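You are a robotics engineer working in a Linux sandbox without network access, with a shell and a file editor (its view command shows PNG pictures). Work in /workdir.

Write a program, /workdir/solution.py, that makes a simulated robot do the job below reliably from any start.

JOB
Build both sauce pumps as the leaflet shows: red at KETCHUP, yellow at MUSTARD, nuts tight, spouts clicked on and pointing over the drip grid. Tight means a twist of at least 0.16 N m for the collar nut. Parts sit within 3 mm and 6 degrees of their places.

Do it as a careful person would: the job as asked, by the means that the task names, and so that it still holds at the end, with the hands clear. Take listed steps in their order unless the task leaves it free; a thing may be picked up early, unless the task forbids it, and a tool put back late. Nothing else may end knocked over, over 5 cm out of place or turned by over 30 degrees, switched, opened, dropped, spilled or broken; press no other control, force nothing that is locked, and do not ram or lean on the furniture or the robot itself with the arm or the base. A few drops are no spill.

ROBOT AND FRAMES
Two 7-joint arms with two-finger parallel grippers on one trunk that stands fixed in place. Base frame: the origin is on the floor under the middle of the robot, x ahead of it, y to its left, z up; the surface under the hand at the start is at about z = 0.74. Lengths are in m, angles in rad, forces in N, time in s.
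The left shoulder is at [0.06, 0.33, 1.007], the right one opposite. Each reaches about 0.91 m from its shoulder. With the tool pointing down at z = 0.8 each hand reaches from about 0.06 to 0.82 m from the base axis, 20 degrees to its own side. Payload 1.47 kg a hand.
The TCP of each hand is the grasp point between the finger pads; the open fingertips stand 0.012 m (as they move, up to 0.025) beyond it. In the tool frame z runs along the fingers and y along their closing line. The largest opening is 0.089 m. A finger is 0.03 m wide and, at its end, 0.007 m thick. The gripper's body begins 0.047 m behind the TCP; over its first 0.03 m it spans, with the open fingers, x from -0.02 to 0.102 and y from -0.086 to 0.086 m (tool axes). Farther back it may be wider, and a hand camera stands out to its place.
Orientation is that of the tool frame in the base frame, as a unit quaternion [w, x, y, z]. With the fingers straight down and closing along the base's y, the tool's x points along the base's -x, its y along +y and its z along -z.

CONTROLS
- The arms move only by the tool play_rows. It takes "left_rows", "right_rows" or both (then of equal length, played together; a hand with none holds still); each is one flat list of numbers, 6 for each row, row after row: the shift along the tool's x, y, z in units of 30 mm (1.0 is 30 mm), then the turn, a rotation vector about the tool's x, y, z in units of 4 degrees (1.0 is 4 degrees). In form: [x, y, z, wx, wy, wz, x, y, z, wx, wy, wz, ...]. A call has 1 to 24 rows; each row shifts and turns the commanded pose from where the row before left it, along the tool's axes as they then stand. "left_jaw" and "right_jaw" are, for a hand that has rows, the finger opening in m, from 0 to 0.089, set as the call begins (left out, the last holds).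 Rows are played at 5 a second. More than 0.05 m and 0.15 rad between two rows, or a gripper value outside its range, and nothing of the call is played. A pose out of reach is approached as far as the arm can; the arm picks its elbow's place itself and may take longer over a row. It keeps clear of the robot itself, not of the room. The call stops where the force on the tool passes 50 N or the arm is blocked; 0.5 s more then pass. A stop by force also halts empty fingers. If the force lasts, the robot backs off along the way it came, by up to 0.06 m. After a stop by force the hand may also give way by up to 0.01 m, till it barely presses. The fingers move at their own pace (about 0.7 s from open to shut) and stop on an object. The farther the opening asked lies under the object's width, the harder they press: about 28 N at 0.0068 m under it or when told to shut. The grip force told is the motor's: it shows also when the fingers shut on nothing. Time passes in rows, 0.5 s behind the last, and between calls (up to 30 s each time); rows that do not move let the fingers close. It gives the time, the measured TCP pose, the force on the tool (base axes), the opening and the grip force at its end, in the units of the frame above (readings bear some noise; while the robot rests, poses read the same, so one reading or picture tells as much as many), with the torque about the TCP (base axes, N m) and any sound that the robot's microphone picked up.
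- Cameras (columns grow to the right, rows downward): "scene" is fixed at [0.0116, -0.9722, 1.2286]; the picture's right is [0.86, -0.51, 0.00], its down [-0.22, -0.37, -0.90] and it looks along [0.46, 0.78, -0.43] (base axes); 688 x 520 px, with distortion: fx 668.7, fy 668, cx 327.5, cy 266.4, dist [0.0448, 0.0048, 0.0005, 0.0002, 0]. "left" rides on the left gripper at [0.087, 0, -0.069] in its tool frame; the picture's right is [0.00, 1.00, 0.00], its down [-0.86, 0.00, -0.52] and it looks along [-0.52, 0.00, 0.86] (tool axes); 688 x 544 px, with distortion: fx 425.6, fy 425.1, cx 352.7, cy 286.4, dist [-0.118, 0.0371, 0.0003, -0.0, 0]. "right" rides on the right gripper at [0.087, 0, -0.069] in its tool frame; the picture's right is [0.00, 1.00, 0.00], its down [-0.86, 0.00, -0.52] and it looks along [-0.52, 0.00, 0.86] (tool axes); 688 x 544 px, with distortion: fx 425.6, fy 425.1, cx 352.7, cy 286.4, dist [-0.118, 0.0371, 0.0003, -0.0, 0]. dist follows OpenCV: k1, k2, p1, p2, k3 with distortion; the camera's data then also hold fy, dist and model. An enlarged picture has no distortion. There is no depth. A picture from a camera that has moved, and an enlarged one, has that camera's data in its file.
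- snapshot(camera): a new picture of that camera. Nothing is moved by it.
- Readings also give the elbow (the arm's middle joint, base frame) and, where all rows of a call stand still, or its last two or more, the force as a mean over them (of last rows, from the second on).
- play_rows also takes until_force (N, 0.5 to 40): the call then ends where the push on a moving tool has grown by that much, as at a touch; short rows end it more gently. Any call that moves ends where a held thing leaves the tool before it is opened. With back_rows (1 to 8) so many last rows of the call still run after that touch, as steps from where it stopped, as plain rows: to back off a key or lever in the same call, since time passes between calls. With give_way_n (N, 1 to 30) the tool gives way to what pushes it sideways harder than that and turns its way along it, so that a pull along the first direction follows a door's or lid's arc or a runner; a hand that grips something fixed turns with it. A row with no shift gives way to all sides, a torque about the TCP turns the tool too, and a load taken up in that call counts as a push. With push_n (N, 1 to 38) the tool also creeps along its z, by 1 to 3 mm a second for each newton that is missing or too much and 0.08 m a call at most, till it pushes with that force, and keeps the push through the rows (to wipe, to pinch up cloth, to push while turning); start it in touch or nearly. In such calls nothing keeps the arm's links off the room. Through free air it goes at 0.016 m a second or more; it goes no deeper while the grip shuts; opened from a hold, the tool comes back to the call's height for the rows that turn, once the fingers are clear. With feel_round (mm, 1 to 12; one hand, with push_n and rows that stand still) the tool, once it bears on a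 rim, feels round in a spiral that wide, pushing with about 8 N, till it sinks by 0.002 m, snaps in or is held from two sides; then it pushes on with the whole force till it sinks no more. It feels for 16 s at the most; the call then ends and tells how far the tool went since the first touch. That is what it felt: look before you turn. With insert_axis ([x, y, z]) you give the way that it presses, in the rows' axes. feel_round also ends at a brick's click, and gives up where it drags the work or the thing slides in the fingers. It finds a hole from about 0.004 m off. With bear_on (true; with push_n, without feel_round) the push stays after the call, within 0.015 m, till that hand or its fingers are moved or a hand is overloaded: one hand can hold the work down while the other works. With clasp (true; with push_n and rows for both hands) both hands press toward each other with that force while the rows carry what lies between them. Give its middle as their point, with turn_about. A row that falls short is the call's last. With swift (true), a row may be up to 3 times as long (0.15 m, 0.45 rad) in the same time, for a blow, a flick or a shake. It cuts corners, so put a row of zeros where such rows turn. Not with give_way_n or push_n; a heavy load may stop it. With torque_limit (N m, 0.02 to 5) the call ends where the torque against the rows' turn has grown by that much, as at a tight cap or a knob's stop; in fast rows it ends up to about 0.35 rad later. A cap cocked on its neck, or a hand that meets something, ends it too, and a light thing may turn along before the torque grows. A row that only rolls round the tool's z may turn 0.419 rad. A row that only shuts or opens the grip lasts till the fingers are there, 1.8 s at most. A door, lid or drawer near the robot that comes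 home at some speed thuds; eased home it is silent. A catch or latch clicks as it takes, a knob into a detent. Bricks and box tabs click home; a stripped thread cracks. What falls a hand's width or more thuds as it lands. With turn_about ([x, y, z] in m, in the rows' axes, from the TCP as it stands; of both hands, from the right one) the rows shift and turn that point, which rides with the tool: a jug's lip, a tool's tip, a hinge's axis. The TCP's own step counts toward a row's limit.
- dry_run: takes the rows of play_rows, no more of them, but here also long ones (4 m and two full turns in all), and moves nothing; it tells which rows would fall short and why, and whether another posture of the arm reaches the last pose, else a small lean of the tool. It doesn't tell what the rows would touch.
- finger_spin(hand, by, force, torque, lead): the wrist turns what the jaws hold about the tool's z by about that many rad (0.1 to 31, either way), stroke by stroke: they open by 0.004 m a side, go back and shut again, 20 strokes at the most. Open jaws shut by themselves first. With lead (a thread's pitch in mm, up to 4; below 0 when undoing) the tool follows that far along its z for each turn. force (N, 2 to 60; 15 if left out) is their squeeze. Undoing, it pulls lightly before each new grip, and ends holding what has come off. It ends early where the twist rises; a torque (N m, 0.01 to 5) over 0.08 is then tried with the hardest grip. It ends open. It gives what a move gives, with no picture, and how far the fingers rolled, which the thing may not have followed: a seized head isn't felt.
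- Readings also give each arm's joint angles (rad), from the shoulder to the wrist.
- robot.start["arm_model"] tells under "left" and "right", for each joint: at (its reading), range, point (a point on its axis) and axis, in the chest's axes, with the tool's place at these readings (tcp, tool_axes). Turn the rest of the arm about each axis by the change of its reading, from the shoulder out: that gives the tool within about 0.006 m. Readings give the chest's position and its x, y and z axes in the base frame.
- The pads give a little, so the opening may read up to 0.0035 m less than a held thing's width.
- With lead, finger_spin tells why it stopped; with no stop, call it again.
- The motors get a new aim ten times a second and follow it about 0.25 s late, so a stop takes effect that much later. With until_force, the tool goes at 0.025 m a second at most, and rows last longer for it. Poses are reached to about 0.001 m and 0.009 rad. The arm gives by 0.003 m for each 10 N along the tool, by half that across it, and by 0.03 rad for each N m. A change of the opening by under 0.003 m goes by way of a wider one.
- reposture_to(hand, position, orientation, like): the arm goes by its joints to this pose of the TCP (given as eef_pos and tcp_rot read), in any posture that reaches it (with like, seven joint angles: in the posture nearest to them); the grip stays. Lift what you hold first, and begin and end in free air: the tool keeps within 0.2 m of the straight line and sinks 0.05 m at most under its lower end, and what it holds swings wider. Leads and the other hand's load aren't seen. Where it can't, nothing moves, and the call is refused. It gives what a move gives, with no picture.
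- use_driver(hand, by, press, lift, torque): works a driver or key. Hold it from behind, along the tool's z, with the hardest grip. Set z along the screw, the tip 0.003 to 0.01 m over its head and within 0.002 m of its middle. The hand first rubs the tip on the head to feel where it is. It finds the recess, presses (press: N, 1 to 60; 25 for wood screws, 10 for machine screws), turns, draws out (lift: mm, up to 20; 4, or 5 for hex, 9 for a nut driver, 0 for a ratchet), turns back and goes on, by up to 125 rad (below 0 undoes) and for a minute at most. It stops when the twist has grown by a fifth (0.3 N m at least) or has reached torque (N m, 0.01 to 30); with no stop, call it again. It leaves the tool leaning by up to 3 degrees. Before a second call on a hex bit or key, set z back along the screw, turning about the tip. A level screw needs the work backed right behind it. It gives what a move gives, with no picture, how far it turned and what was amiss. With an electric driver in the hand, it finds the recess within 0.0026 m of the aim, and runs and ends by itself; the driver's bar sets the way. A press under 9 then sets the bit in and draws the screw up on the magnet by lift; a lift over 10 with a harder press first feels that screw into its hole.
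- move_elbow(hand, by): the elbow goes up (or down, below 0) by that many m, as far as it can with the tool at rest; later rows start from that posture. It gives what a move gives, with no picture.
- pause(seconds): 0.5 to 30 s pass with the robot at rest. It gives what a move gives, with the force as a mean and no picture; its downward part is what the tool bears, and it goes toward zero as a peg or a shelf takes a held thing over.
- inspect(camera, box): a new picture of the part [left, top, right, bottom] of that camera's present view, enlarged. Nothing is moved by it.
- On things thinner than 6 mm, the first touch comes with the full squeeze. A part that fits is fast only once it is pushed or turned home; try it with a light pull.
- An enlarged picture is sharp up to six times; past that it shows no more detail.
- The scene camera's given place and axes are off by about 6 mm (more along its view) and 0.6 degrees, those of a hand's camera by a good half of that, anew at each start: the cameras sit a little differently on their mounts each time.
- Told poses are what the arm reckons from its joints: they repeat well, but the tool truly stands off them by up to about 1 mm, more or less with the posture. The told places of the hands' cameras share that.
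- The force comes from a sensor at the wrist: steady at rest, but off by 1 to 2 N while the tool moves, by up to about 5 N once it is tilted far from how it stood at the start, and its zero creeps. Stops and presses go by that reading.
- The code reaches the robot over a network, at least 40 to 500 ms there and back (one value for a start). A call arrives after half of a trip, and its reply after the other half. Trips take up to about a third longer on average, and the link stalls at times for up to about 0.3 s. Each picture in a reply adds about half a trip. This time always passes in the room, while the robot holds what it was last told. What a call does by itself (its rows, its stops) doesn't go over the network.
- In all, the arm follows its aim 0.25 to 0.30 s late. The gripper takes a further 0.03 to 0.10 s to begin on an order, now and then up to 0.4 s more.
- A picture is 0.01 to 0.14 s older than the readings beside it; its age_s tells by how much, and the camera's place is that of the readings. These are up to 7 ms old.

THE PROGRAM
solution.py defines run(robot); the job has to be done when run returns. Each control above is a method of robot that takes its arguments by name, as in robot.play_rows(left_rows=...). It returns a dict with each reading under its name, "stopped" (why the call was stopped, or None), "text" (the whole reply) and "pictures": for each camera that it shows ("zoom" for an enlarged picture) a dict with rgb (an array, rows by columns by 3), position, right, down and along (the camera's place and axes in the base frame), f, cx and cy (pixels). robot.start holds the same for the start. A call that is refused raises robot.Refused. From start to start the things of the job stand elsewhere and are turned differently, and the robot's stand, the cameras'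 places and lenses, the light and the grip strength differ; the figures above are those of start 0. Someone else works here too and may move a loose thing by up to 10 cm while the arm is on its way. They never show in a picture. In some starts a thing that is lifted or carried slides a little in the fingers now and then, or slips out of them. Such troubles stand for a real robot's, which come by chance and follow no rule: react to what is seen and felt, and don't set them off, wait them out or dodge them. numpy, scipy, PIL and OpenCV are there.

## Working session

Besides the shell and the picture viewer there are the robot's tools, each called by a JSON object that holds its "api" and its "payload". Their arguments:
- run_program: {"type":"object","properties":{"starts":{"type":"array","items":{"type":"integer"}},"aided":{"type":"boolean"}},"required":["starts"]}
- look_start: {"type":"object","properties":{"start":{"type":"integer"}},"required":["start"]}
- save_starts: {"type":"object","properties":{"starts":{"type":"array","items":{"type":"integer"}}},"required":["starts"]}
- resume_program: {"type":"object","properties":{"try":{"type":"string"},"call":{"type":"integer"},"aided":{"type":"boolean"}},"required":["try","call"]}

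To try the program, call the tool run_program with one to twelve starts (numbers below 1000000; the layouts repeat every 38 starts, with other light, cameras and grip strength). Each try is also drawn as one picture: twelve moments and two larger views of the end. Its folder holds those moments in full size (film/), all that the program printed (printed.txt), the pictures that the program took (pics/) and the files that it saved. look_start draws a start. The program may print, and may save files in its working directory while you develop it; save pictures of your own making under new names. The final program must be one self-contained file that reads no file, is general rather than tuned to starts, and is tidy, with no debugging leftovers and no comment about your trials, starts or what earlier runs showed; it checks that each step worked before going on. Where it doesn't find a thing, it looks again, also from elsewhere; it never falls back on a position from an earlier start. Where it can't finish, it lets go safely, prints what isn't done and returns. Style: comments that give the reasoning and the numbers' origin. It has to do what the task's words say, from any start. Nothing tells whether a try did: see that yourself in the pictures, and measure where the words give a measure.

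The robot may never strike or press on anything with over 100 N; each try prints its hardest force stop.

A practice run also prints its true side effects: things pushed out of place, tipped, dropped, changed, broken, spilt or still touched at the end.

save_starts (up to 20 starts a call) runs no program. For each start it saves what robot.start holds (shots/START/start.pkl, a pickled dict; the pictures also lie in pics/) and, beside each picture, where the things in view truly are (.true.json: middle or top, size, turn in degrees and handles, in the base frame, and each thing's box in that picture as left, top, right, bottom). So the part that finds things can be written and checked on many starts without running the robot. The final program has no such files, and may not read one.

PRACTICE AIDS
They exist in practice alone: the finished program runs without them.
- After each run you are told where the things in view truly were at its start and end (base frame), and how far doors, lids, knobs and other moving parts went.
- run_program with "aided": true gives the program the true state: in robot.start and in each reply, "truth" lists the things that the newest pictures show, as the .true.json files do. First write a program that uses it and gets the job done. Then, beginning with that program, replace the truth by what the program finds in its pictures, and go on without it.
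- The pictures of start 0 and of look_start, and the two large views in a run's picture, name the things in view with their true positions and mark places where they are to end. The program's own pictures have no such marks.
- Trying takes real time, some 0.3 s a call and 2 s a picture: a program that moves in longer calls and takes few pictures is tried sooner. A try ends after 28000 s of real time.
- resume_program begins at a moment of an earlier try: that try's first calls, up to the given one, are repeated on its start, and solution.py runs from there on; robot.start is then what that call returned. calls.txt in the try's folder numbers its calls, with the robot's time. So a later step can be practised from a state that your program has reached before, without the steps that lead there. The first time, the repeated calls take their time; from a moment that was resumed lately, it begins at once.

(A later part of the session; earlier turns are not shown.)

{"api": "run_program", "payload": {"starts": [175,170,190,195,198,203,208,213,221,222,224,225]}}

```text
start 175: the program ran to its end; ended at 1580 s after 912 calls; force stops 1, the hardest at 50 N; side effects: none; picture: runs/046_start175/film.png
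truly, at the start (base frame, m): sauce pump stand middle [0.531, -0.071, 0.773], turned 94.0 degrees; drip grid middle [0.298, -0.385, 0.753], turned -90.0 degrees; red sauce jar middle [0.525, 0.265, 0.794], turned -90.0 degrees; pump lid middle [0.525, 0.145, 0.755], turned -90.0 degrees; pump cylinder middle [0.296, -0.004, 0.796], turned 96.0 degrees; valve ball middle [0.246, -0.007, 0.748], turned -161.0 degrees; return spring middle [0.302, 0.143, 0.771], turned 60.0 degrees; red-tipped plunger middle [0.43, 0.232, 0.794], turned -90.0 degrees; portion ring middle [0.415, 0.362, 0.747], turned -98.0 degrees; yellow sauce jar middle [0.525, -0.445, 0.794], turned -90.0 degrees; pump lid middle [0.525, -0.325, 0.755], turned -90.0 degrees; pump cylinder middle [0.333, -0.533, 0.796], turned -174.0 degrees; valve ball middle [0.621, -0.321, 0.748], turned 164.0 degrees; return spring middle [0.296, -0.065, 0.767], turned -85.0 degrees; yellow-tipped plunger middle [0.43, -0.412, 0.794], turned -90.0 degrees; portion ring middle [0.435, -0.527, 0.747], turned 75.0 degrees
truly, at the end (base frame, m): sauce pump stand middle [0.531, -0.071, 0.773], turned 94.0 degrees; drip grid middle [0.591, -0.067, 0.757], turned -86.0 degrees; red sauce jar middle [0.506, -0.133, 0.798], turned -137.0 degrees; pump lid middle [0.506, -0.133, 0.852], turned -125.0 degrees; pump cylinder middle [0.497, -0.014, 0.827], turned 27.0 degrees; return spring middle [0.505, -0.135, 0.804], turned -24.0 degrees; red-tipped plunger middle [0.505, -0.134, 0.882], turned -174.0 degrees; portion ring middle [0.497, -0.014, 0.895], turned 131.0 degrees; yellow sauce jar middle [0.497, -0.013, 0.798], turned -44.0 degrees; pump lid middle [0.497, -0.014, 0.852], turned -62.0 degrees; pump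 cylinder middle [0.506, -0.134, 0.827], turned -164.0 degrees; yellow-tipped plunger middle [0.496, -0.015, 0.882], turned -86.0 degrees; portion ring middle [0.505, -0.134, 0.895], turned -174.0 degrees; collar nut middle [0.497, -0.014, 0.879], turned -171.0 degrees; red spout middle [0.541, -0.131, 0.935], turned 95.0 degrees; collar nut middle [0.506, -0.134, 0.879], turned -172.0 degrees
Both pumps are built.

start 170: the program ran to its end; ended at 1847 s after 992 calls; force stops 0; side effects: none; picture: runs/046_start170/film.png
truly, at the start (base frame, m): sauce pump stand middle [0.679, -0.151, 0.773], turned -168.0 degrees; drip grid middle [0.482, -0.419, 0.753], turned -91.0 degrees; red sauce jar middle [0.703, 0.214, 0.794], turned -88.0 degrees; pump lid middle [0.707, 0.094, 0.755], turned -88.0 degrees; pump cylinder middle [0.471, 0.054, 0.8], turned -24.0 degrees; valve ball middle [0.805, 0.099, 0.748], turned 168.0 degrees; return spring middle [0.477, 0.327, 0.767], turned 94.0 degrees; red-tipped plunger middle [0.61, 0.178, 0.794], turned -88.0 degrees; portion ring middle [0.467, -0.186, 0.747], turned 110.0 degrees; yellow sauce jar middle [0.708, -0.484, 0.794], turned -91.0 degrees; pump lid middle [0.711, -0.364, 0.755], turned -91.0 degrees; pump cylinder middle [0.921, -0.535, 0.796], turned 172.0 degrees; valve ball middle [0.593, -0.404, 0.752], turned 137.0 degrees; return spring middle [0.766, -0.587, 0.767], turned 71.0 degrees; yellow-tipped plunger middle [0.614, -0.449, 0.794], turned -91.0 degrees; portion ring middle [0.654, -0.577, 0.747], turned 150.0 degrees
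truly, at the end (base frame, m): sauce pump stand middle [0.679, -0.151, 0.773], turned -168.0 degrees; drip grid middle [0.667, -0.092, 0.757], turned 12.0 degrees; red sauce jar middle [0.744, -0.168, 0.798], turned 143.0 degrees; pump lid middle [0.744, -0.168, 0.852], turned -127.0 degrees; pump cylinder middle [0.627, -0.193, 0.827], turned -93.0 degrees; valve ball middle [0.627, -0.193, 0.783], turned -149.0 degrees; red-tipped plunger middle [0.745, -0.168, 0.882], turned -158.0 degrees; portion ring middle [0.627, -0.193, 0.895], turned 77.0 degrees; yellow sauce jar middle [0.626, -0.193, 0.798], turned -53.0 degrees; pump lid middle [0.627, -0.193, 0.852], turned -84.0 degrees; pump cylinder middle [0.745, -0.168, 0.827], turned 162.0 degrees; yellow-tipped plunger middle [0.627, -0.194, 0.882], turned -100.0 degrees; portion ring middle [0.745, -0.168, 0.895], turned -108.0 degrees; collar nut middle [0.745, -0.168, 0.879], turned -104.0 degrees; red spout middle [0.737, -0.133, 0.935], turned -167.0 degrees; collar nut middle [0.627, -0.193, 0.879], turned 112.0 degrees
lid of the red pump: the lid is not where it was seen
Both pumps are built.

start 190: the program ran to its end; ended at 1455 s after 822 calls; force stops 0; side effects: none; picture: runs/046_start190/film.png
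truly, at the start (base frame, m): sauce pump stand middle [0.436, -0.043, 0.773], turned 178.0 degrees; drip grid middle [0.298, -0.385, 0.753], turned -90.0 degrees; red sauce jar middle [0.525, 0.265, 0.794], turned -90.0 degrees; pump lid middle [0.528, 0.135, 0.755], turned 11.0 degrees; pump cylinder middle [0.448, 0.423, 0.796], turned 96.0 degrees; valve ball middle [0.289, 0.177, 0.752], turned -41.0 degrees; return spring middle [0.527, 0.363, 0.767], turned -23.0 degrees; red-tipped plunger middle [0.43, 0.232, 0.794], turned -90.0 degrees; portion ring middle [0.293, 0.347, 0.747], turned -145.0 degrees; yellow sauce jar middle [0.525, -0.445, 0.794], turned -90.0 degrees; pump lid middle [0.525, -0.325, 0.755], turned -90.0 degrees; pump cylinder middle [0.426, -0.582, 0.796], turned -167.0 degrees; return spring middle [0.215, -0.36, 0.767], turned -135.0 degrees; yellow-tipped plunger middle [0.43, -0.412, 0.794], turned -90.0 degrees; collar nut middle [0.32, 0.247, 0.753], turned 167.0 degrees; red spout middle [0.383, 0.139, 0.759], turned 48.0 degrees
truly, at the end (base frame, m): sauce pump stand middle [0.436, -0.043, 0.773], turned 178.0 degrees; drip grid middle [0.439, 0.016, 0.757], turned -3.0 degrees; red sauce jar middle [0.495, -0.075, 0.798], turned -125.0 degrees; pump lid middle [0.376, -0.071, 0.852], turned 6.0 degrees; pump cylinder middle [0.377, -0.071, 0.827], turned 6.0 degrees; return spring middle [0.377, -0.071, 0.804], turned -89.0 degrees; red-tipped plunger middle [0.496, -0.076, 0.882], turned -147.0 degrees; portion ring middle [0.377, -0.071, 0.895], turned 77.0 degrees; yellow sauce jar middle [0.375, -0.07, 0.798], turned -34.0 degrees; pump lid middle [0.495, -0.076, 0.852], turned -66.0 degrees; pump cylinder middle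 [0.495, -0.075, 0.827], turned -134.0 degrees; yellow-tipped plunger middle [0.377, -0.071, 0.882], turned -61.0 degrees; portion ring middle [0.496, -0.075, 0.895], turned -2.0 degrees; collar nut middle [0.377, -0.071, 0.879], turned 110.0 degrees; red spout middle [0.497, -0.04, 0.935], turned 178.0 degrees; collar nut middle [0.495, -0.075, 0.879], turned -132.0 degrees
Both pumps are built.

start 195: the program ran to its end; ended at 1848 s after 953 calls; force stops 0; side effects: none; picture: runs/046_start195/film.png
truly, at the start (base frame, m): sauce pump stand middle [0.524, -0.137, 0.773], turned 13.0 degrees; drip grid middle [0.411, -0.437, 0.753], turned -88.0 degrees; red sauce jar middle [0.521, 0.337, 0.79], turned 2.0 degrees; pump lid middle [0.602, 0.2, 0.755], turned -81.0 degrees; pump cylinder middle [0.441, 0.213, 0.8], turned 84.0 degrees; valve ball middle [0.636, 0.011, 0.748], turned 64.0 degrees; return spring middle [0.354, 0.238, 0.771], turned -63.0 degrees; red-tipped plunger middle [0.499, 0.176, 0.794], turned -88.0 degrees; portion ring middle [0.348, -0.141, 0.747], turned -36.0 degrees; yellow sauce jar middle [0.64, -0.489, 0.794], turned -88.0 degrees; pump lid middle [0.641, -0.356, 0.755], turned 48.0 degrees; pump cylinder middle [0.505, -0.506, 0.8], turned 3.0 degrees; valve ball middle [0.524, -0.336, 0.752], turned 106.0 degrees; return spring middle [0.339, -0.261, 0.767], turned 9.0 degrees; yellow-tipped plunger middle [0.544, -0.459, 0.794], turned -88.0 degrees; portion ring middle [0.47, -0.643, 0.747], turned 153.0 degrees
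truly, at the end (base frame, m): sauce pump stand middle [0.524, -0.137, 0.773], turned 13.0 degrees; drip grid middle [0.538, -0.196, 0.757], turned 14.0 degrees; red sauce jar middle [0.459, -0.121, 0.798], turned -51.0 degrees; pump lid middle [0.458, -0.121, 0.852], turned -119.0 degrees; pump cylinder middle [0.458, -0.12, 0.827], turned 19.0 degrees; red-tipped plunger middle [0.458, -0.119, 0.882], turned -157.0 degrees; portion ring middle [0.458, -0.12, 0.895], turned 84.0 degrees; yellow sauce jar middle [0.576, -0.094, 0.798], turned -45.0 degrees; pump lid middle [0.575, -0.095, 0.852], turned 69.0 degrees; pump cylinder middle [0.576, -0.094, 0.827], turned 3.0 degrees; yellow-tipped plunger middle [0.576, -0.095, 0.882], turned -87.0 degrees; portion ring middle [0.576, -0.095, 0.895], turned -127.0 degrees; collar nut middle [0.458, -0.12, 0.879], turned 147.0 degrees; red spout middle [0.467, -0.154, 0.935], turned 13.0 degrees; collar nut middle [0.576, -0.094, 0.879], turned 34.0 degrees; yellow spout middle [0.584, -0.13, 0.935], turned 14.0 degrees
ball of the red pump: the fingers met something at the ball
nut of the red pump: the fingers did not close on the nut
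nut of the red pump: the nut is not where it was seen
spout of the red pump: the red spout is askew
Both pumps are built.

start 198: the program ran to its end; ended at 1694 s after 1024 calls; force stops 0; side effects: none; picture: runs/046_start198/film.png
truly, at the start (base frame, m): sauce pump stand middle [0.562, 0.028, 0.773], turned -89.0 degrees; drip grid middle [0.448, -0.285, 0.753], turned -90.0 degrees; red sauce jar middle [0.675, 0.365, 0.794], turned -90.0 degrees; pump lid middle [0.663, 0.229, 0.755], turned -71.0 degrees; pump cylinder middle [0.487, 0.409, 0.8], turned 42.0 degrees; valve ball middle [0.379, 0.159, 0.748], turned -97.0 degrees; return spring middle [0.763, 0.075, 0.767], turned -125.0 degrees; red-tipped plunger middle [0.58, 0.332, 0.794], turned -90.0 degrees; portion ring middle [0.58, 0.462, 0.747], turned 165.0 degrees; yellow sauce jar middle [0.675, -0.345, 0.794], turned -90.0 degrees; pump lid middle [0.675, -0.225, 0.755], turned -90.0 degrees; pump cylinder middle [0.491, -0.484, 0.796], turned 59.0 degrees; valve ball middle [0.418, -0.139, 0.748], turned -103.0 degrees; return spring middle [0.77, -0.094, 0.767], turned -3.0 degrees; yellow-tipped plunger middle [0.58, -0.312, 0.794], turned -90.0 degrees; portion ring middle [0.592, -0.27, 0.751], turned 38.0 degrees
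truly, at the end (base frame, m): sauce pump stand middle [0.562, 0.028, 0.773], turned -89.0 degrees; drip grid middle [0.503, 0.028, 0.757], turned -90.0 degrees; red sauce jar middle [0.592, 0.089, 0.798], turned -122.0 degrees; pump lid middle [0.592, 0.088, 0.852], turned -121.0 degrees; pump cylinder middle [0.592, 0.089, 0.827], turned -40.0 degrees; valve ball middle [0.592, -0.031, 0.783], turned 48.0 degrees; return spring middle [0.593, 0.088, 0.804], turned -164.0 degrees; red-tipped plunger middle [0.592, 0.089, 0.882], turned -161.0 degrees; portion ring middle [0.592, 0.089, 0.895], turned 46.0 degrees; yellow sauce jar middle [0.591, -0.031, 0.798], turned -64.0 degrees; pump lid middle [0.592, -0.032, 0.852], turned -82.0 degrees; pump cylinder middle [0.592, -0.031, 0.827], turned 53.0 degrees; return spring middle [0.592, -0.032, 0.804], turned -25.0 degrees; yellow-tipped plunger middle [0.593, -0.031, 0.882], turned -110.0 degrees; portion ring middle [0.593, -0.031, 0.895], turned 113.0 degrees; collar nut middle [0.592, 0.089, 0.879], turned 165.0 degrees
Both pumps are built.

start 203: the program ran to its end; ended at 1456 s after 823 calls; force stops 0; side effects: none; picture: runs/046_start203/film.png
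truly, at the start (base frame, m): sauce pump stand middle [0.554, -0.096, 0.773], turned -85.0 degrees; drip grid middle [0.448, -0.385, 0.753], turned -90.0 degrees; red sauce jar middle [0.657, 0.253, 0.794], turned -87.0 degrees; pump lid middle [0.663, 0.122, 0.755], turned -120.0 degrees; pump cylinder middle [0.42, 0.125, 0.8], turned 5.0 degrees; valve ball middle [0.742, -0.002, 0.748], turned 29.0 degrees; return spring middle [0.505, 0.262, 0.771], turned -61.0 degrees; red-tipped plunger middle [0.563, 0.214, 0.794], turned -87.0 degrees; portion ring middle [0.421, -0.027, 0.747], turned -39.0 degrees; yellow sauce jar middle [0.675, -0.445, 0.794], turned -90.0 degrees; pump lid middle [0.675, -0.325, 0.755], turned -90.0 degrees; pump cylinder middle [0.822, -0.348, 0.796], turned -28.0 degrees; valve ball middle [0.733, -0.212, 0.748], turned -109.0 degrees; return spring middle [0.694, -0.058, 0.767], turned 91.0 degrees; yellow-tipped plunger middle [0.58, -0.412, 0.794], turned -90.0 degrees; portion ring middle [0.632, -0.571, 0.747], turned 33.0 degrees
truly, at the end (base frame, m): sauce pump stand middle [0.554, -0.096, 0.773], turned -85.0 degrees; drip grid middle [0.495, -0.1, 0.757], turned -85.0 degrees; red sauce jar middle [0.579, -0.034, 0.798], turned -116.0 degrees; pump lid middle [0.579, -0.035, 0.852], turned -150.0 degrees; pump cylinder middle [0.578, -0.034, 0.827], turned -50.0 degrees; valve ball middle [0.588, -0.154, 0.783], turned -70.0 degrees; return spring middle [0.578, -0.033, 0.804], turned -146.0 degrees; red-tipped plunger middle [0.579, -0.035, 0.882], turned -156.0 degrees; portion ring middle [0.588, -0.153, 0.895], turned 155.0 degrees; yellow sauce jar middle [0.588, -0.153, 0.798], turned -56.0 degrees; pump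 lid middle [0.588, -0.154, 0.852], turned -75.0 degrees; pump cylinder middle [0.588, -0.154, 0.827], turned -50.0 degrees; valve ball middle [0.578, -0.034, 0.783], turned 179.0 degrees; return spring middle [0.589, -0.154, 0.804], turned 42.0 degrees; yellow-tipped plunger middle [0.589, -0.153, 0.882], turned -97.0 degrees; portion ring middle [0.578, -0.035, 0.895], turned 97.0 degrees
Both pumps are built.

start 208: the program ran to its end; ended at 1535 s after 726 calls; force stops 0; side effects: none; picture: runs/046_start208/film.png
truly, at the start (base frame, m): sauce pump stand middle [0.679, -0.151, 0.773], turned -168.0 degrees; drip grid middle [0.482, -0.419, 0.753], turned -91.0 degrees; red sauce jar middle [0.703, 0.214, 0.794], turned -88.0 degrees; pump lid middle [0.707, 0.094, 0.755], turned -88.0 degrees; pump cylinder middle [0.471, 0.054, 0.8], turned -24.0 degrees; valve ball middle [0.805, 0.099, 0.748], turned 168.0 degrees; return spring middle [0.477, 0.327, 0.767], turned 94.0 degrees; red-tipped plunger middle [0.61, 0.178, 0.794], turned -88.0 degrees; portion ring middle [0.467, -0.186, 0.747], turned 110.0 degrees; yellow sauce jar middle [0.708, -0.484, 0.794], turned -91.0 degrees; pump lid middle [0.711, -0.364, 0.755], turned -91.0 degrees; pump cylinder middle [0.921, -0.535, 0.796], turned 172.0 degrees; valve ball middle [0.593, -0.404, 0.752], turned 137.0 degrees; return spring middle [0.766, -0.587, 0.767], turned 71.0 degrees; yellow-tipped plunger middle [0.614, -0.449, 0.794], turned -91.0 degrees; portion ring middle [0.654, -0.577, 0.747], turned 150.0 degrees
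truly, at the end (base frame, m): sauce pump stand middle [0.679, -0.151, 0.773], turned -168.0 degrees; drip grid middle [0.668, -0.092, 0.757], turned 12.0 degrees; red sauce jar middle [0.744, -0.167, 0.798], turned 151.0 degrees; pump lid middle [0.744, -0.166, 0.852], turned -106.0 degrees; pump cylinder middle [0.743, -0.166, 0.827], turned -57.0 degrees; valve ball middle [0.805, 0.099, 0.748], turned 168.0 degrees; return spring middle [0.477, 0.327, 0.767], turned 94.0 degrees; red-tipped plunger middle [0.61, 0.178, 0.794], turned -88.0 degrees; portion ring middle [0.467, -0.186, 0.747], turned 110.0 degrees; yellow sauce jar middle [0.626, -0.191, 0.798], turned -63.0 degrees; pump lid middle [0.625, -0.192, 0.852], turned -79.0 degrees; pump cylinder middle [0.896, -0.583, 0.759], turned 142.0 degrees; valve ball middle [0.593, -0.404, 0.752], turned 137.0 degrees; return spring middle [0.766, -0.587, 0.767], turned 71.0 degrees; yellow-tipped plunger middle [0.614, -0.449, 0.794], turned -91.0 degrees; portion ring middle [0.654, -0.577, 0.747], turned 150.0 degrees
jar of the yellow pump: the fingers met something at the yellow jar
jar of the yellow pump: the yellow jar is not where it was seen
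cylinder of the red pump: the cylinder slipped out of the fingers
cylinder of the yellow pump: no cylinder stands ready
cylinder of the yellow pump: no cylinder stands ready
cylinder of the yellow pump: no cylinder stands ready
Stopped: gave up on the cylinder of the yellow pump.  Not done: cylinder (yellow pump), ball (red pump), ball (yellow pump), spring (red pump), spring (yellow pump), plunger (red pump), plunger (yellow pump), nut (red pump), tight nut (red pump), nut (yellow pump), tight nut (yellow pump), ring (red pump), ring (yellow pump), spout (red pump), spout (yellow pump).

start 213: the program ran to its end; ended at 1816 s after 1030 calls; force stops 0; side effects: none; picture: runs/046_start213/film.png
truly, at the start (base frame, m): sauce pump stand middle [0.531, -0.071, 0.773], turned 94.0 degrees; drip grid middle [0.298, -0.385, 0.753], turned -90.0 degrees; red sauce jar middle [0.525, 0.265, 0.794], turned -90.0 degrees; pump lid middle [0.525, 0.145, 0.755], turned -90.0 degrees; pump cylinder middle [0.296, -0.004, 0.796], turned 96.0 degrees; valve ball middle [0.246, -0.007, 0.748], turned -161.0 degrees; return spring middle [0.302, 0.143, 0.771], turned 60.0 degrees; red-tipped plunger middle [0.43, 0.232, 0.794], turned -90.0 degrees; portion ring middle [0.415, 0.362, 0.747], turned -98.0 degrees; yellow sauce jar middle [0.525, -0.445, 0.794], turned -90.0 degrees; pump lid middle [0.525, -0.325, 0.755], turned -90.0 degrees; pump cylinder middle [0.333, -0.533, 0.796], turned -174.0 degrees; valve ball middle [0.621, -0.321, 0.748], turned 164.0 degrees; return spring middle [0.296, -0.065, 0.767], turned -85.0 degrees; yellow-tipped plunger middle [0.43, -0.412, 0.794], turned -90.0 degrees; portion ring middle [0.435, -0.527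, 0.747], turned 75.0 degrees
truly, at the end (base frame, m): sauce pump stand middle [0.532, -0.071, 0.773], turned 94.0 degrees; drip grid middle [0.591, -0.067, 0.757], turned -86.0 degrees; red sauce jar middle [0.506, -0.133, 0.798], turned -133.0 degrees; pump lid middle [0.506, -0.134, 0.852], turned -119.0 degrees; pump cylinder middle [0.497, -0.014, 0.827], turned 76.0 degrees; red-tipped plunger middle [0.506, -0.135, 0.882], turned -160.0 degrees; portion ring middle [0.497, -0.014, 0.895], turned 132.0 degrees; yellow sauce jar middle [0.497, -0.014, 0.798], turned -45.0 degrees; pump lid middle [0.497, -0.014, 0.852], turned -64.0 degrees; pump cylinder middle [0.506, -0.134, 0.827], turned -154.0 degrees; yellow-tipped plunger middle [0.497, -0.014, 0.882], turned -74.0 degrees; portion ring middle [0.506, -0.135, 0.895], turned -176.0 degrees; collar nut middle [0.497, -0.014, 0.879], turned -160.0 degrees; red spout middle [0.541, -0.132, 0.935], turned 94.0 degrees; collar nut middle [0.506, -0.134, 0.879], turned -159.0 degrees; yellow spout middle [0.532, -0.011, 0.935], turned 94.0 degrees
spout of the yellow pump: the fingers did not close on the yellow spout
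spout of the yellow pump: the yellow spout is not where it was seen
Both pumps are built.

start 221: the program ran to its end; ended at 1653 s after 916 calls; force stops 0; side effects: none; picture: runs/046_start221/film.png
truly, at the start (base frame, m): sauce pump stand middle [0.608, -0.164, 0.773], turned -88.0 degrees; drip grid middle [0.498, -0.435, 0.753], turned -90.0 degrees; red sauce jar middle [0.699, 0.356, 0.79], turned -134.0 degrees; pump lid middle [0.755, 0.079, 0.755], turned -89.0 degrees; pump cylinder middle [0.453, 0.313, 0.796], turned -1.0 degrees; valve ball middle [0.769, -0.167, 0.748], turned -155.0 degrees; return spring middle [0.472, -0.095, 0.767], turned -105.0 degrees; red-tipped plunger middle [0.658, 0.163, 0.794], turned -89.0 degrees; portion ring middle [0.526, 0.149, 0.751], turned 62.0 degrees; yellow sauce jar middle [0.725, -0.495, 0.794], turned -90.0 degrees; pump lid middle [0.725, -0.375, 0.755], turned -90.0 degrees; pump cylinder middle [0.871, -0.46, 0.796], turned 72.0 degrees; valve ball middle [0.763, -0.231, 0.748], turned 65.0 degrees; return spring middle [0.423, -0.174, 0.767], turned 99.0 degrees; yellow-tipped plunger middle [0.63, -0.462, 0.794], turned -90.0 degrees; portion ring middle [0.479, -0.234, 0.747], turned 135.0 degrees
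truly, at the end (base frame, m): sauce pump stand middle [0.608, -0.164, 0.773], turned -88.0 degrees; drip grid middle [0.548, -0.167, 0.757], turned -88.0 degrees; red sauce jar middle [0.636, -0.103, 0.798], turned 105.0 degrees; pump lid middle [0.636, -0.104, 0.852], turned -120.0 degrees; pump cylinder middle [0.639, -0.224, 0.827], turned -105.0 degrees; red-tipped plunger middle [0.635, -0.104, 0.882], turned -143.0 degrees; portion ring middle [0.639, -0.224, 0.895], turned 33.0 degrees; yellow sauce jar middle [0.639, -0.223, 0.798], turned -33.0 degrees; pump lid middle [0.639, -0.223, 0.852], turned -76.0 degrees; pump cylinder middle [0.635, -0.104, 0.827], turned 77.0 degrees; yellow-tipped plunger middle [0.639, -0.224, 0.882], turned -118.0 degrees; portion ring middle [0.635, -0.104, 0.895], turned 152.0 degrees; collar nut middle [0.635, -0.104, 0.879], turned -82.0 degrees; red spout middle [0.599, -0.105, 0.935], turned -89.0 degrees; collar nut middle [0.639, -0.224, 0.879], turned 140.0 degrees; yellow spout middle [0.603, -0.225, 0.935], turned -88.0 degrees
spring of the red pump: the spring does not go in
Both pumps are built.

start 222: the program ran to its end; ended at 1817 s after 980 calls; force stops 0; side effects: none; picture: runs/046_start222/film.png
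truly, at the start (base frame, m): sauce pump stand middle [0.582, -0.009, 0.773], turned -176.0 degrees; drip grid middle [0.463, -0.327, 0.753], turned -91.0 degrees; red sauce jar middle [0.665, 0.305, 0.794], turned -88.0 degrees; pump lid middle [0.668, 0.185, 0.755], turned -88.0 degrees; pump cylinder middle [0.675, 0.471, 0.796], turned -171.0 degrees; valve ball middle [0.595, 0.166, 0.752], turned 86.0 degrees; return spring middle [0.413, 0.042, 0.767], turned 28.0 degrees; red-tipped plunger middle [0.571, 0.269, 0.794], turned -88.0 degrees; portion ring middle [0.78, 0.189, 0.747], turned 78.0 degrees; yellow sauce jar middle [0.688, -0.392, 0.794], turned -91.0 degrees; pump lid middle [0.691, -0.273, 0.755], turned -91.0 degrees; pump cylinder middle [0.659, -0.546, 0.796], turned -90.0 degrees; valve ball middle [0.543, -0.141, 0.748], turned -15.0 degrees; return spring middle [0.752, -0.16, 0.767], turned -30.0 degrees; yellow-tipped plunger middle [0.594, -0.357, 0.794], turned -91.0 degrees; portion ring middle [0.398, -0.105, 0.747], turned -100.0 degrees
truly, at the end (base frame, m): sauce pump stand middle [0.582, -0.009, 0.773], turned -176.0 degrees; drip grid middle [0.578, 0.051, 0.757], turned 4.0 degrees; red sauce jar middle [0.644, -0.035, 0.798], turned -43.0 degrees; pump lid middle [0.523, -0.043, 0.852], turned -119.0 degrees; pump cylinder middle [0.523, -0.043, 0.827], turned 99.0 degrees; valve ball middle [0.523, -0.043, 0.783], turned 105.0 degrees; return spring middle [0.523, -0.043, 0.804], turned -7.0 degrees; red-tipped plunger middle [0.643, -0.035, 0.882], turned -158.0 degrees; portion ring middle [0.523, -0.043, 0.895], turned 6.0 degrees; yellow sauce jar middle [0.523, -0.043, 0.798], turned -60.0 degrees; pump lid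 middle [0.644, -0.036, 0.852], turned -64.0 degrees; pump cylinder middle [0.643, -0.036, 0.827], turned -85.0 degrees; valve ball middle [0.643, -0.036, 0.783], turned 145.0 degrees; return spring middle [0.643, -0.035, 0.804], turned -56.0 degrees; yellow-tipped plunger middle [0.522, -0.042, 0.882], turned -91.0 degrees; portion ring middle [0.643, -0.036, 0.895], turned -38.0 degrees
lid of the red pump: the fingers met something at the lid
lid of the red pump: the lid is not where it was seen
Both pumps are built.

start 224: the program ran to its end; ended at 1531 s after 852 calls; force stops 0; side effects: none; picture: runs/046_start224/film.png
truly, at the start (base frame, m): sauce pump stand middle [0.654, -0.168, 0.773], turned -179.0 degrees; drip grid middle [0.498, -0.435, 0.753], turned -90.0 degrees; red sauce jar middle [0.725, 0.215, 0.794], turned -90.0 degrees; pump lid middle [0.725, 0.095, 0.755], turned -90.0 degrees; pump cylinder middle [0.603, 0.365, 0.796], turned 116.0 degrees; valve ball middle [0.475, -0.052, 0.748], turned 61.0 degrees; return spring middle [0.578, -0.028, 0.767], turned -163.0 degrees; red-tipped plunger middle [0.63, 0.182, 0.794], turned -90.0 degrees; portion ring middle [0.479, 0.011, 0.747], turned 27.0 degrees; yellow sauce jar middle [0.725, -0.495, 0.794], turned -90.0 degrees; pump lid middle [0.725, -0.375, 0.755], turned -90.0 degrees; pump cylinder middle [0.443, -0.257, 0.796], turned 159.0 degrees; valve ball middle [0.672, -0.018, 0.748], turned -157.0 degrees; return spring middle [0.468, -0.136, 0.767], turned -152.0 degrees; yellow-tipped plunger middle [0.63, -0.462, 0.794], turned -90.0 degrees; portion ring middle [0.631, -0.374, 0.751], turned 95.0 degrees
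truly, at the end (base frame, m): sauce pump stand middle [0.654, -0.168, 0.773], turned -179.0 degrees; drip grid middle [0.653, -0.111, 0.757], turned 1.0 degrees; red sauce jar middle [0.714, -0.198, 0.798], turned -118.0 degrees; pump lid middle [0.593, -0.2, 0.852], turned -123.0 degrees; pump cylinder middle [0.593, -0.2, 0.827], turned 46.0 degrees; return spring middle [0.594, -0.2, 0.804], turned 151.0 degrees; red-tipped plunger middle [0.714, -0.198, 0.882], turned -153.0 degrees; portion ring middle [0.714, -0.198, 0.895], turned 132.0 degrees; yellow sauce jar middle [0.593, -0.2, 0.798], turned -125.0 degrees; pump lid middle [0.714, -0.198, 0.852], turned -75.0 degrees; pump cylinder middle [0.714, -0.198, 0.827], turned 130.0 degrees; valve ball middle [0.714, -0.198, 0.783], turned 154.0 degrees; yellow-tipped plunger middle [0.594, -0.2, 0.882], turned -84.0 degrees; portion ring middle [0.593, -0.199, 0.895], turned -144.0 degrees; collar nut middle [0.714, -0.198, 0.879], turned 114.0 degrees; red spout middle [0.714, -0.162, 0.935], turned -179.0 degrees
Both pumps are built.

start 225: the program ran to its end; ended at 1527 s after 833 calls; force stops 0; side effects: none; picture: runs/046_start225/film.png
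truly, at the start (base frame, m): sauce pump stand middle [0.579, -0.089, 0.773], turned -88.0 degrees; drip grid middle [0.431, -0.362, 0.753], turned -91.0 degrees; red sauce jar middle [0.697, 0.246, 0.794], turned -94.0 degrees; pump lid middle [0.671, 0.12, 0.755], turned 79.0 degrees; pump cylinder middle [0.608, 0.388, 0.796], turned -39.0 degrees; valve ball middle [0.446, -0.112, 0.748], turned 112.0 degrees; return spring middle [0.56, 0.166, 0.771], turned -127.0 degrees; red-tipped plunger middle [0.6, 0.219, 0.794], turned -94.0 degrees; portion ring middle [0.733, -0.065, 0.747], turned -138.0 degrees; yellow sauce jar middle [0.657, -0.426, 0.794], turned -91.0 degrees; pump lid middle [0.66, -0.306, 0.755], turned -91.0 degrees; pump cylinder middle [0.811, -0.363, 0.796], turned 113.0 degrees; valve ball middle [0.564, -0.57, 0.748], turned -158.0 degrees; return spring middle [0.394, -0.171, 0.767], turned -91.0 degrees; yellow-tipped plunger middle [0.563, -0.391, 0.794], turned -91.0 degrees; portion ring middle [0.635, -0.526, 0.747], turned 43.0 degrees
truly, at the end (base frame, m): sauce pump stand middle [0.58, -0.089, 0.773], turned -88.0 degrees; drip grid middle [0.52, -0.092, 0.757], turned -88.0 degrees; red sauce jar middle [0.607, -0.029, 0.798], turned -107.0 degrees; pump lid middle [0.608, -0.029, 0.852], turned 60.0 degrees; pump cylinder middle [0.608, -0.029, 0.827], turned -104.0 degrees; return spring middle [0.607, -0.028, 0.804], turned 156.0 degrees; red-tipped plunger middle [0.607, -0.029, 0.882], turned -143.0 degrees; portion ring middle [0.612, -0.149, 0.895], turned -150.0 degrees; yellow sauce jar middle [0.612, -0.148, 0.798], turned -62.0 degrees; pump lid middle [0.612, -0.149, 0.852], turned -79.0 degrees; pump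 cylinder middle [0.612, -0.149, 0.827], turned 91.0 degrees; yellow-tipped plunger middle [0.612, -0.148, 0.882], turned -114.0 degrees; portion ring middle [0.607, -0.029, 0.895], turned 164.0 degrees; collar nut middle [0.608, -0.029, 0.879], turned -109.0 degrees; red spout middle [0.571, -0.03, 0.935], turned -88.0 degrees; collar nut middle [0.612, -0.149, 0.879], turned 22.0 degrees
Both pumps are built.
```

```bash
cd /workdir && cmp solution.py dev/final_1455.py && echo same && ls -d runs/046_start* && ls runs/046_start190*/film | tail -4 && timeout 40 python3 - <<'E'
import glob,os
from PIL import Image, ImageDraw
ds=sorted(d for d in glob.glob('runs/046_start*') if os.path.isdir(d))
W,H=520,393
im=Image.new('RGB',(W*4,H*3))
for i,d in enumerate(ds[:12]):
    fs=sorted(glob.glob(d+'/film/*'))
    f=fs[-1]
    t=Image.open(f).convert('RGB').resize((W,H))
    ImageDraw.Draw(t).text((5,H-15),os.path.basename(d)+' '+os.path.basename(f),fill=(255,0,0))
    im.paste(t,((i%4)*W,(i//4)*H))
im.save('/tmp/ends046.png')
print(len(ds))
E
```

```text
same
runs/046_start170
runs/046_start175
runs/046_start190
runs/046_start195
runs/046_start198
runs/046_start203
runs/046_start208
runs/046_start213
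runs/046_start221
runs/046_start222
runs/046_start224
runs/046_start225
08_904s.png
09_1056s.png
10_1300s.png
11_1455s.png
12
```

View /tmp/ends046.png

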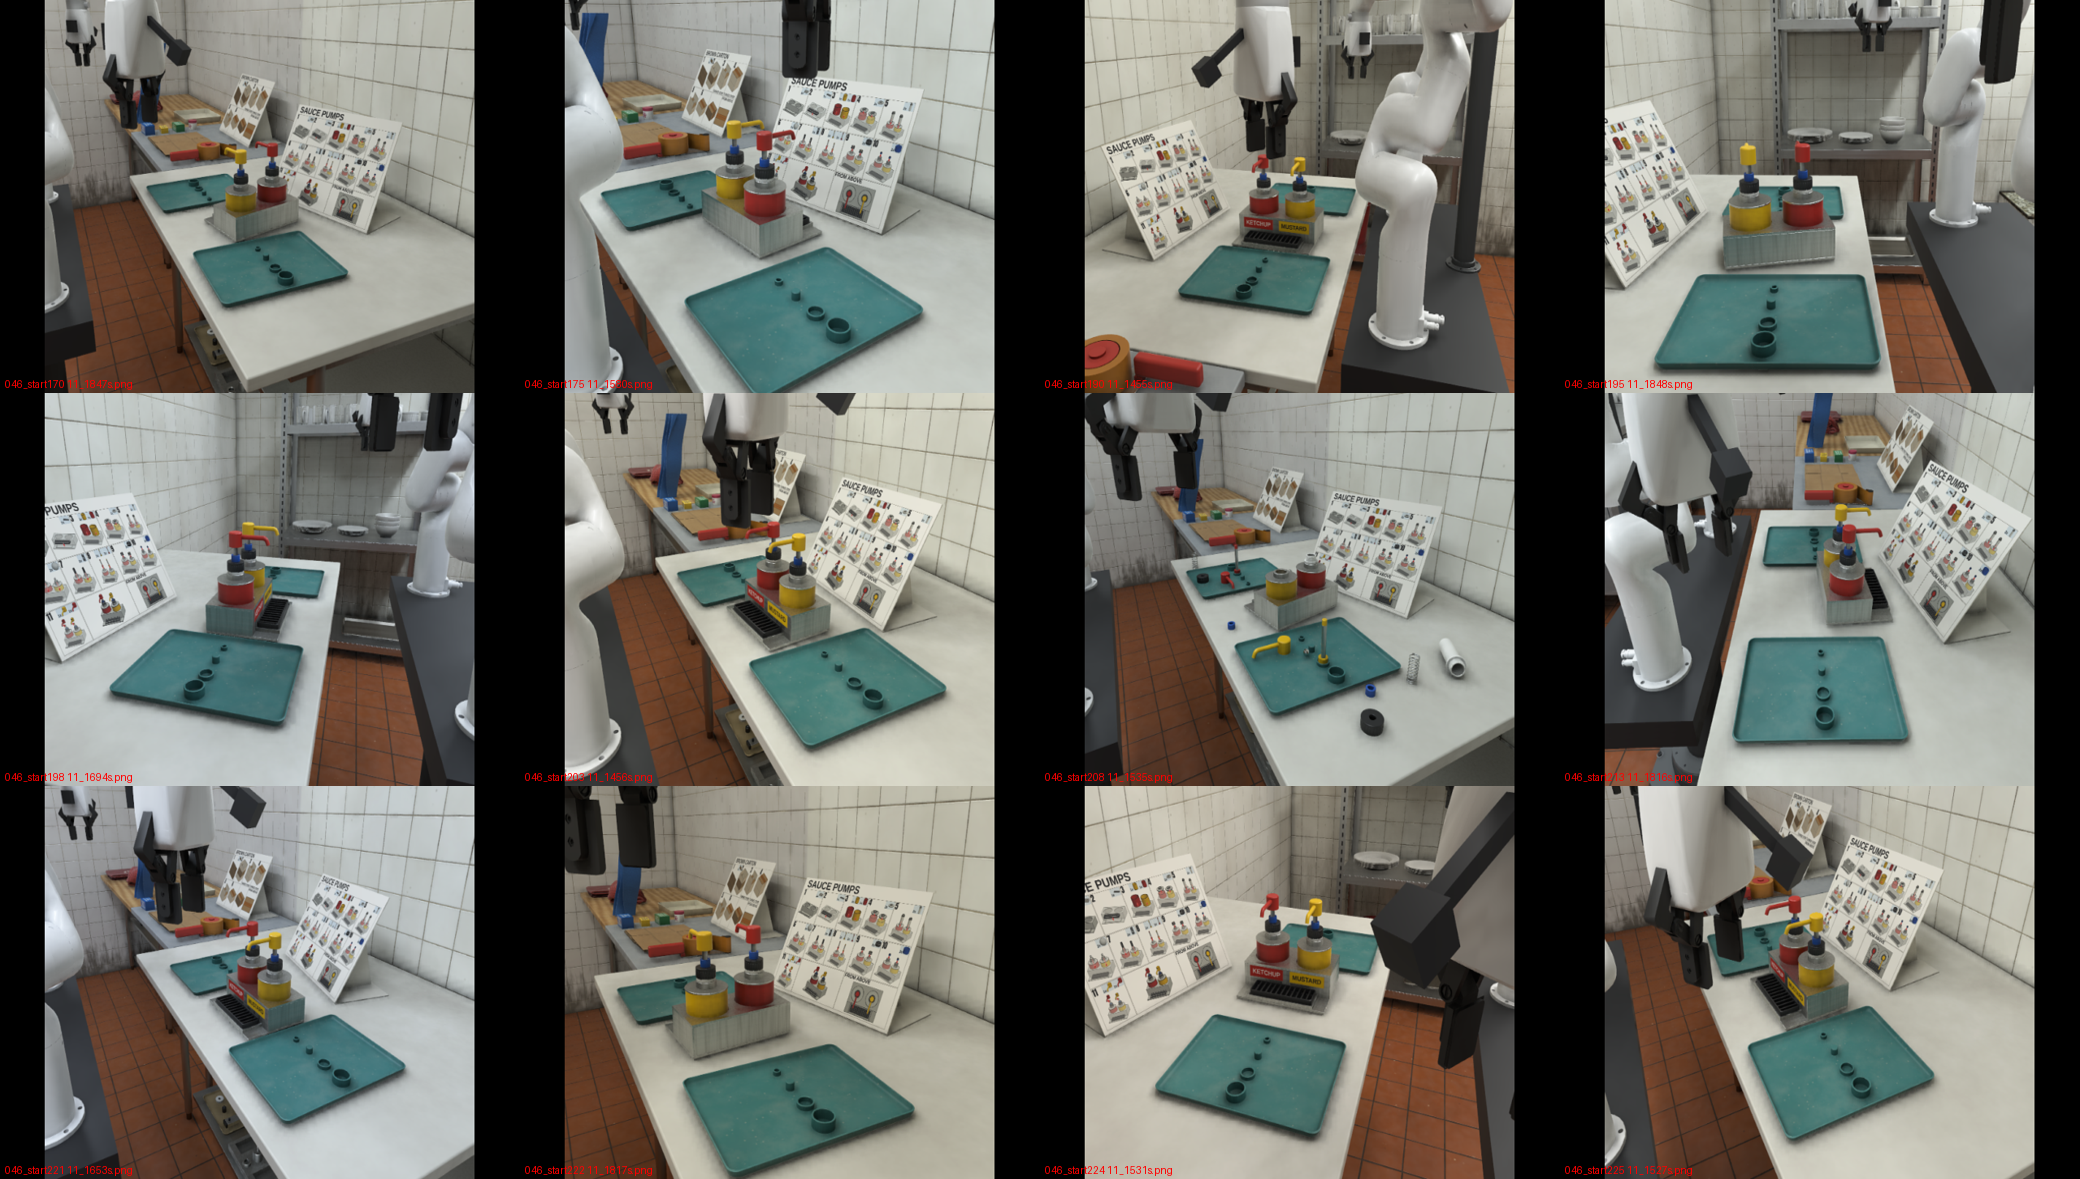

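```bash
cd /workdir && for d in runs/046_start*; do echo "== $d"; tail -3 $d/printed.txt | cut -c1-220; done
```

```text
== runs/046_start170
lid of the red pump: the lid is not where it was seen
Both pumps are built.
== runs/046_start175
Both pumps are built.
== runs/046_start190
Both pumps are built.
== runs/046_start195
nut of the red pump: the nut is not where it was seen
spout of the red pump: the red spout is askew
Both pumps are built.
== runs/046_start198
Both pumps are built.
== runs/046_start203
Both pumps are built.
== runs/046_start208
cylinder of the yellow pump: no cylinder stands ready
cylinder of the yellow pump: no cylinder stands ready
Stopped: gave up on the cylinder of the yellow pump.  Not done: cylinder (yellow pump), ball (red pump), ball (yellow pump), spring (red pump), spring (yellow pump), plunger (red pump), plunger (yellow pump), nut (red pu
== runs/046_start213
spout of the yellow pump: the fingers did not close on the yellow spout
spout of the yellow pump: the yellow spout is not where it was seen
Both pumps are built.
== runs/046_start221
spring of the red pump: the spring does not go in
Both pumps are built.
== runs/046_start222
lid of the red pump: the fingers met something at the lid
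lid of the red pump: the lid is not where it was seen
Both pumps are built.
== runs/046_start224
Both pumps are built.
== runs/046_start225
Both pumps are built.
```

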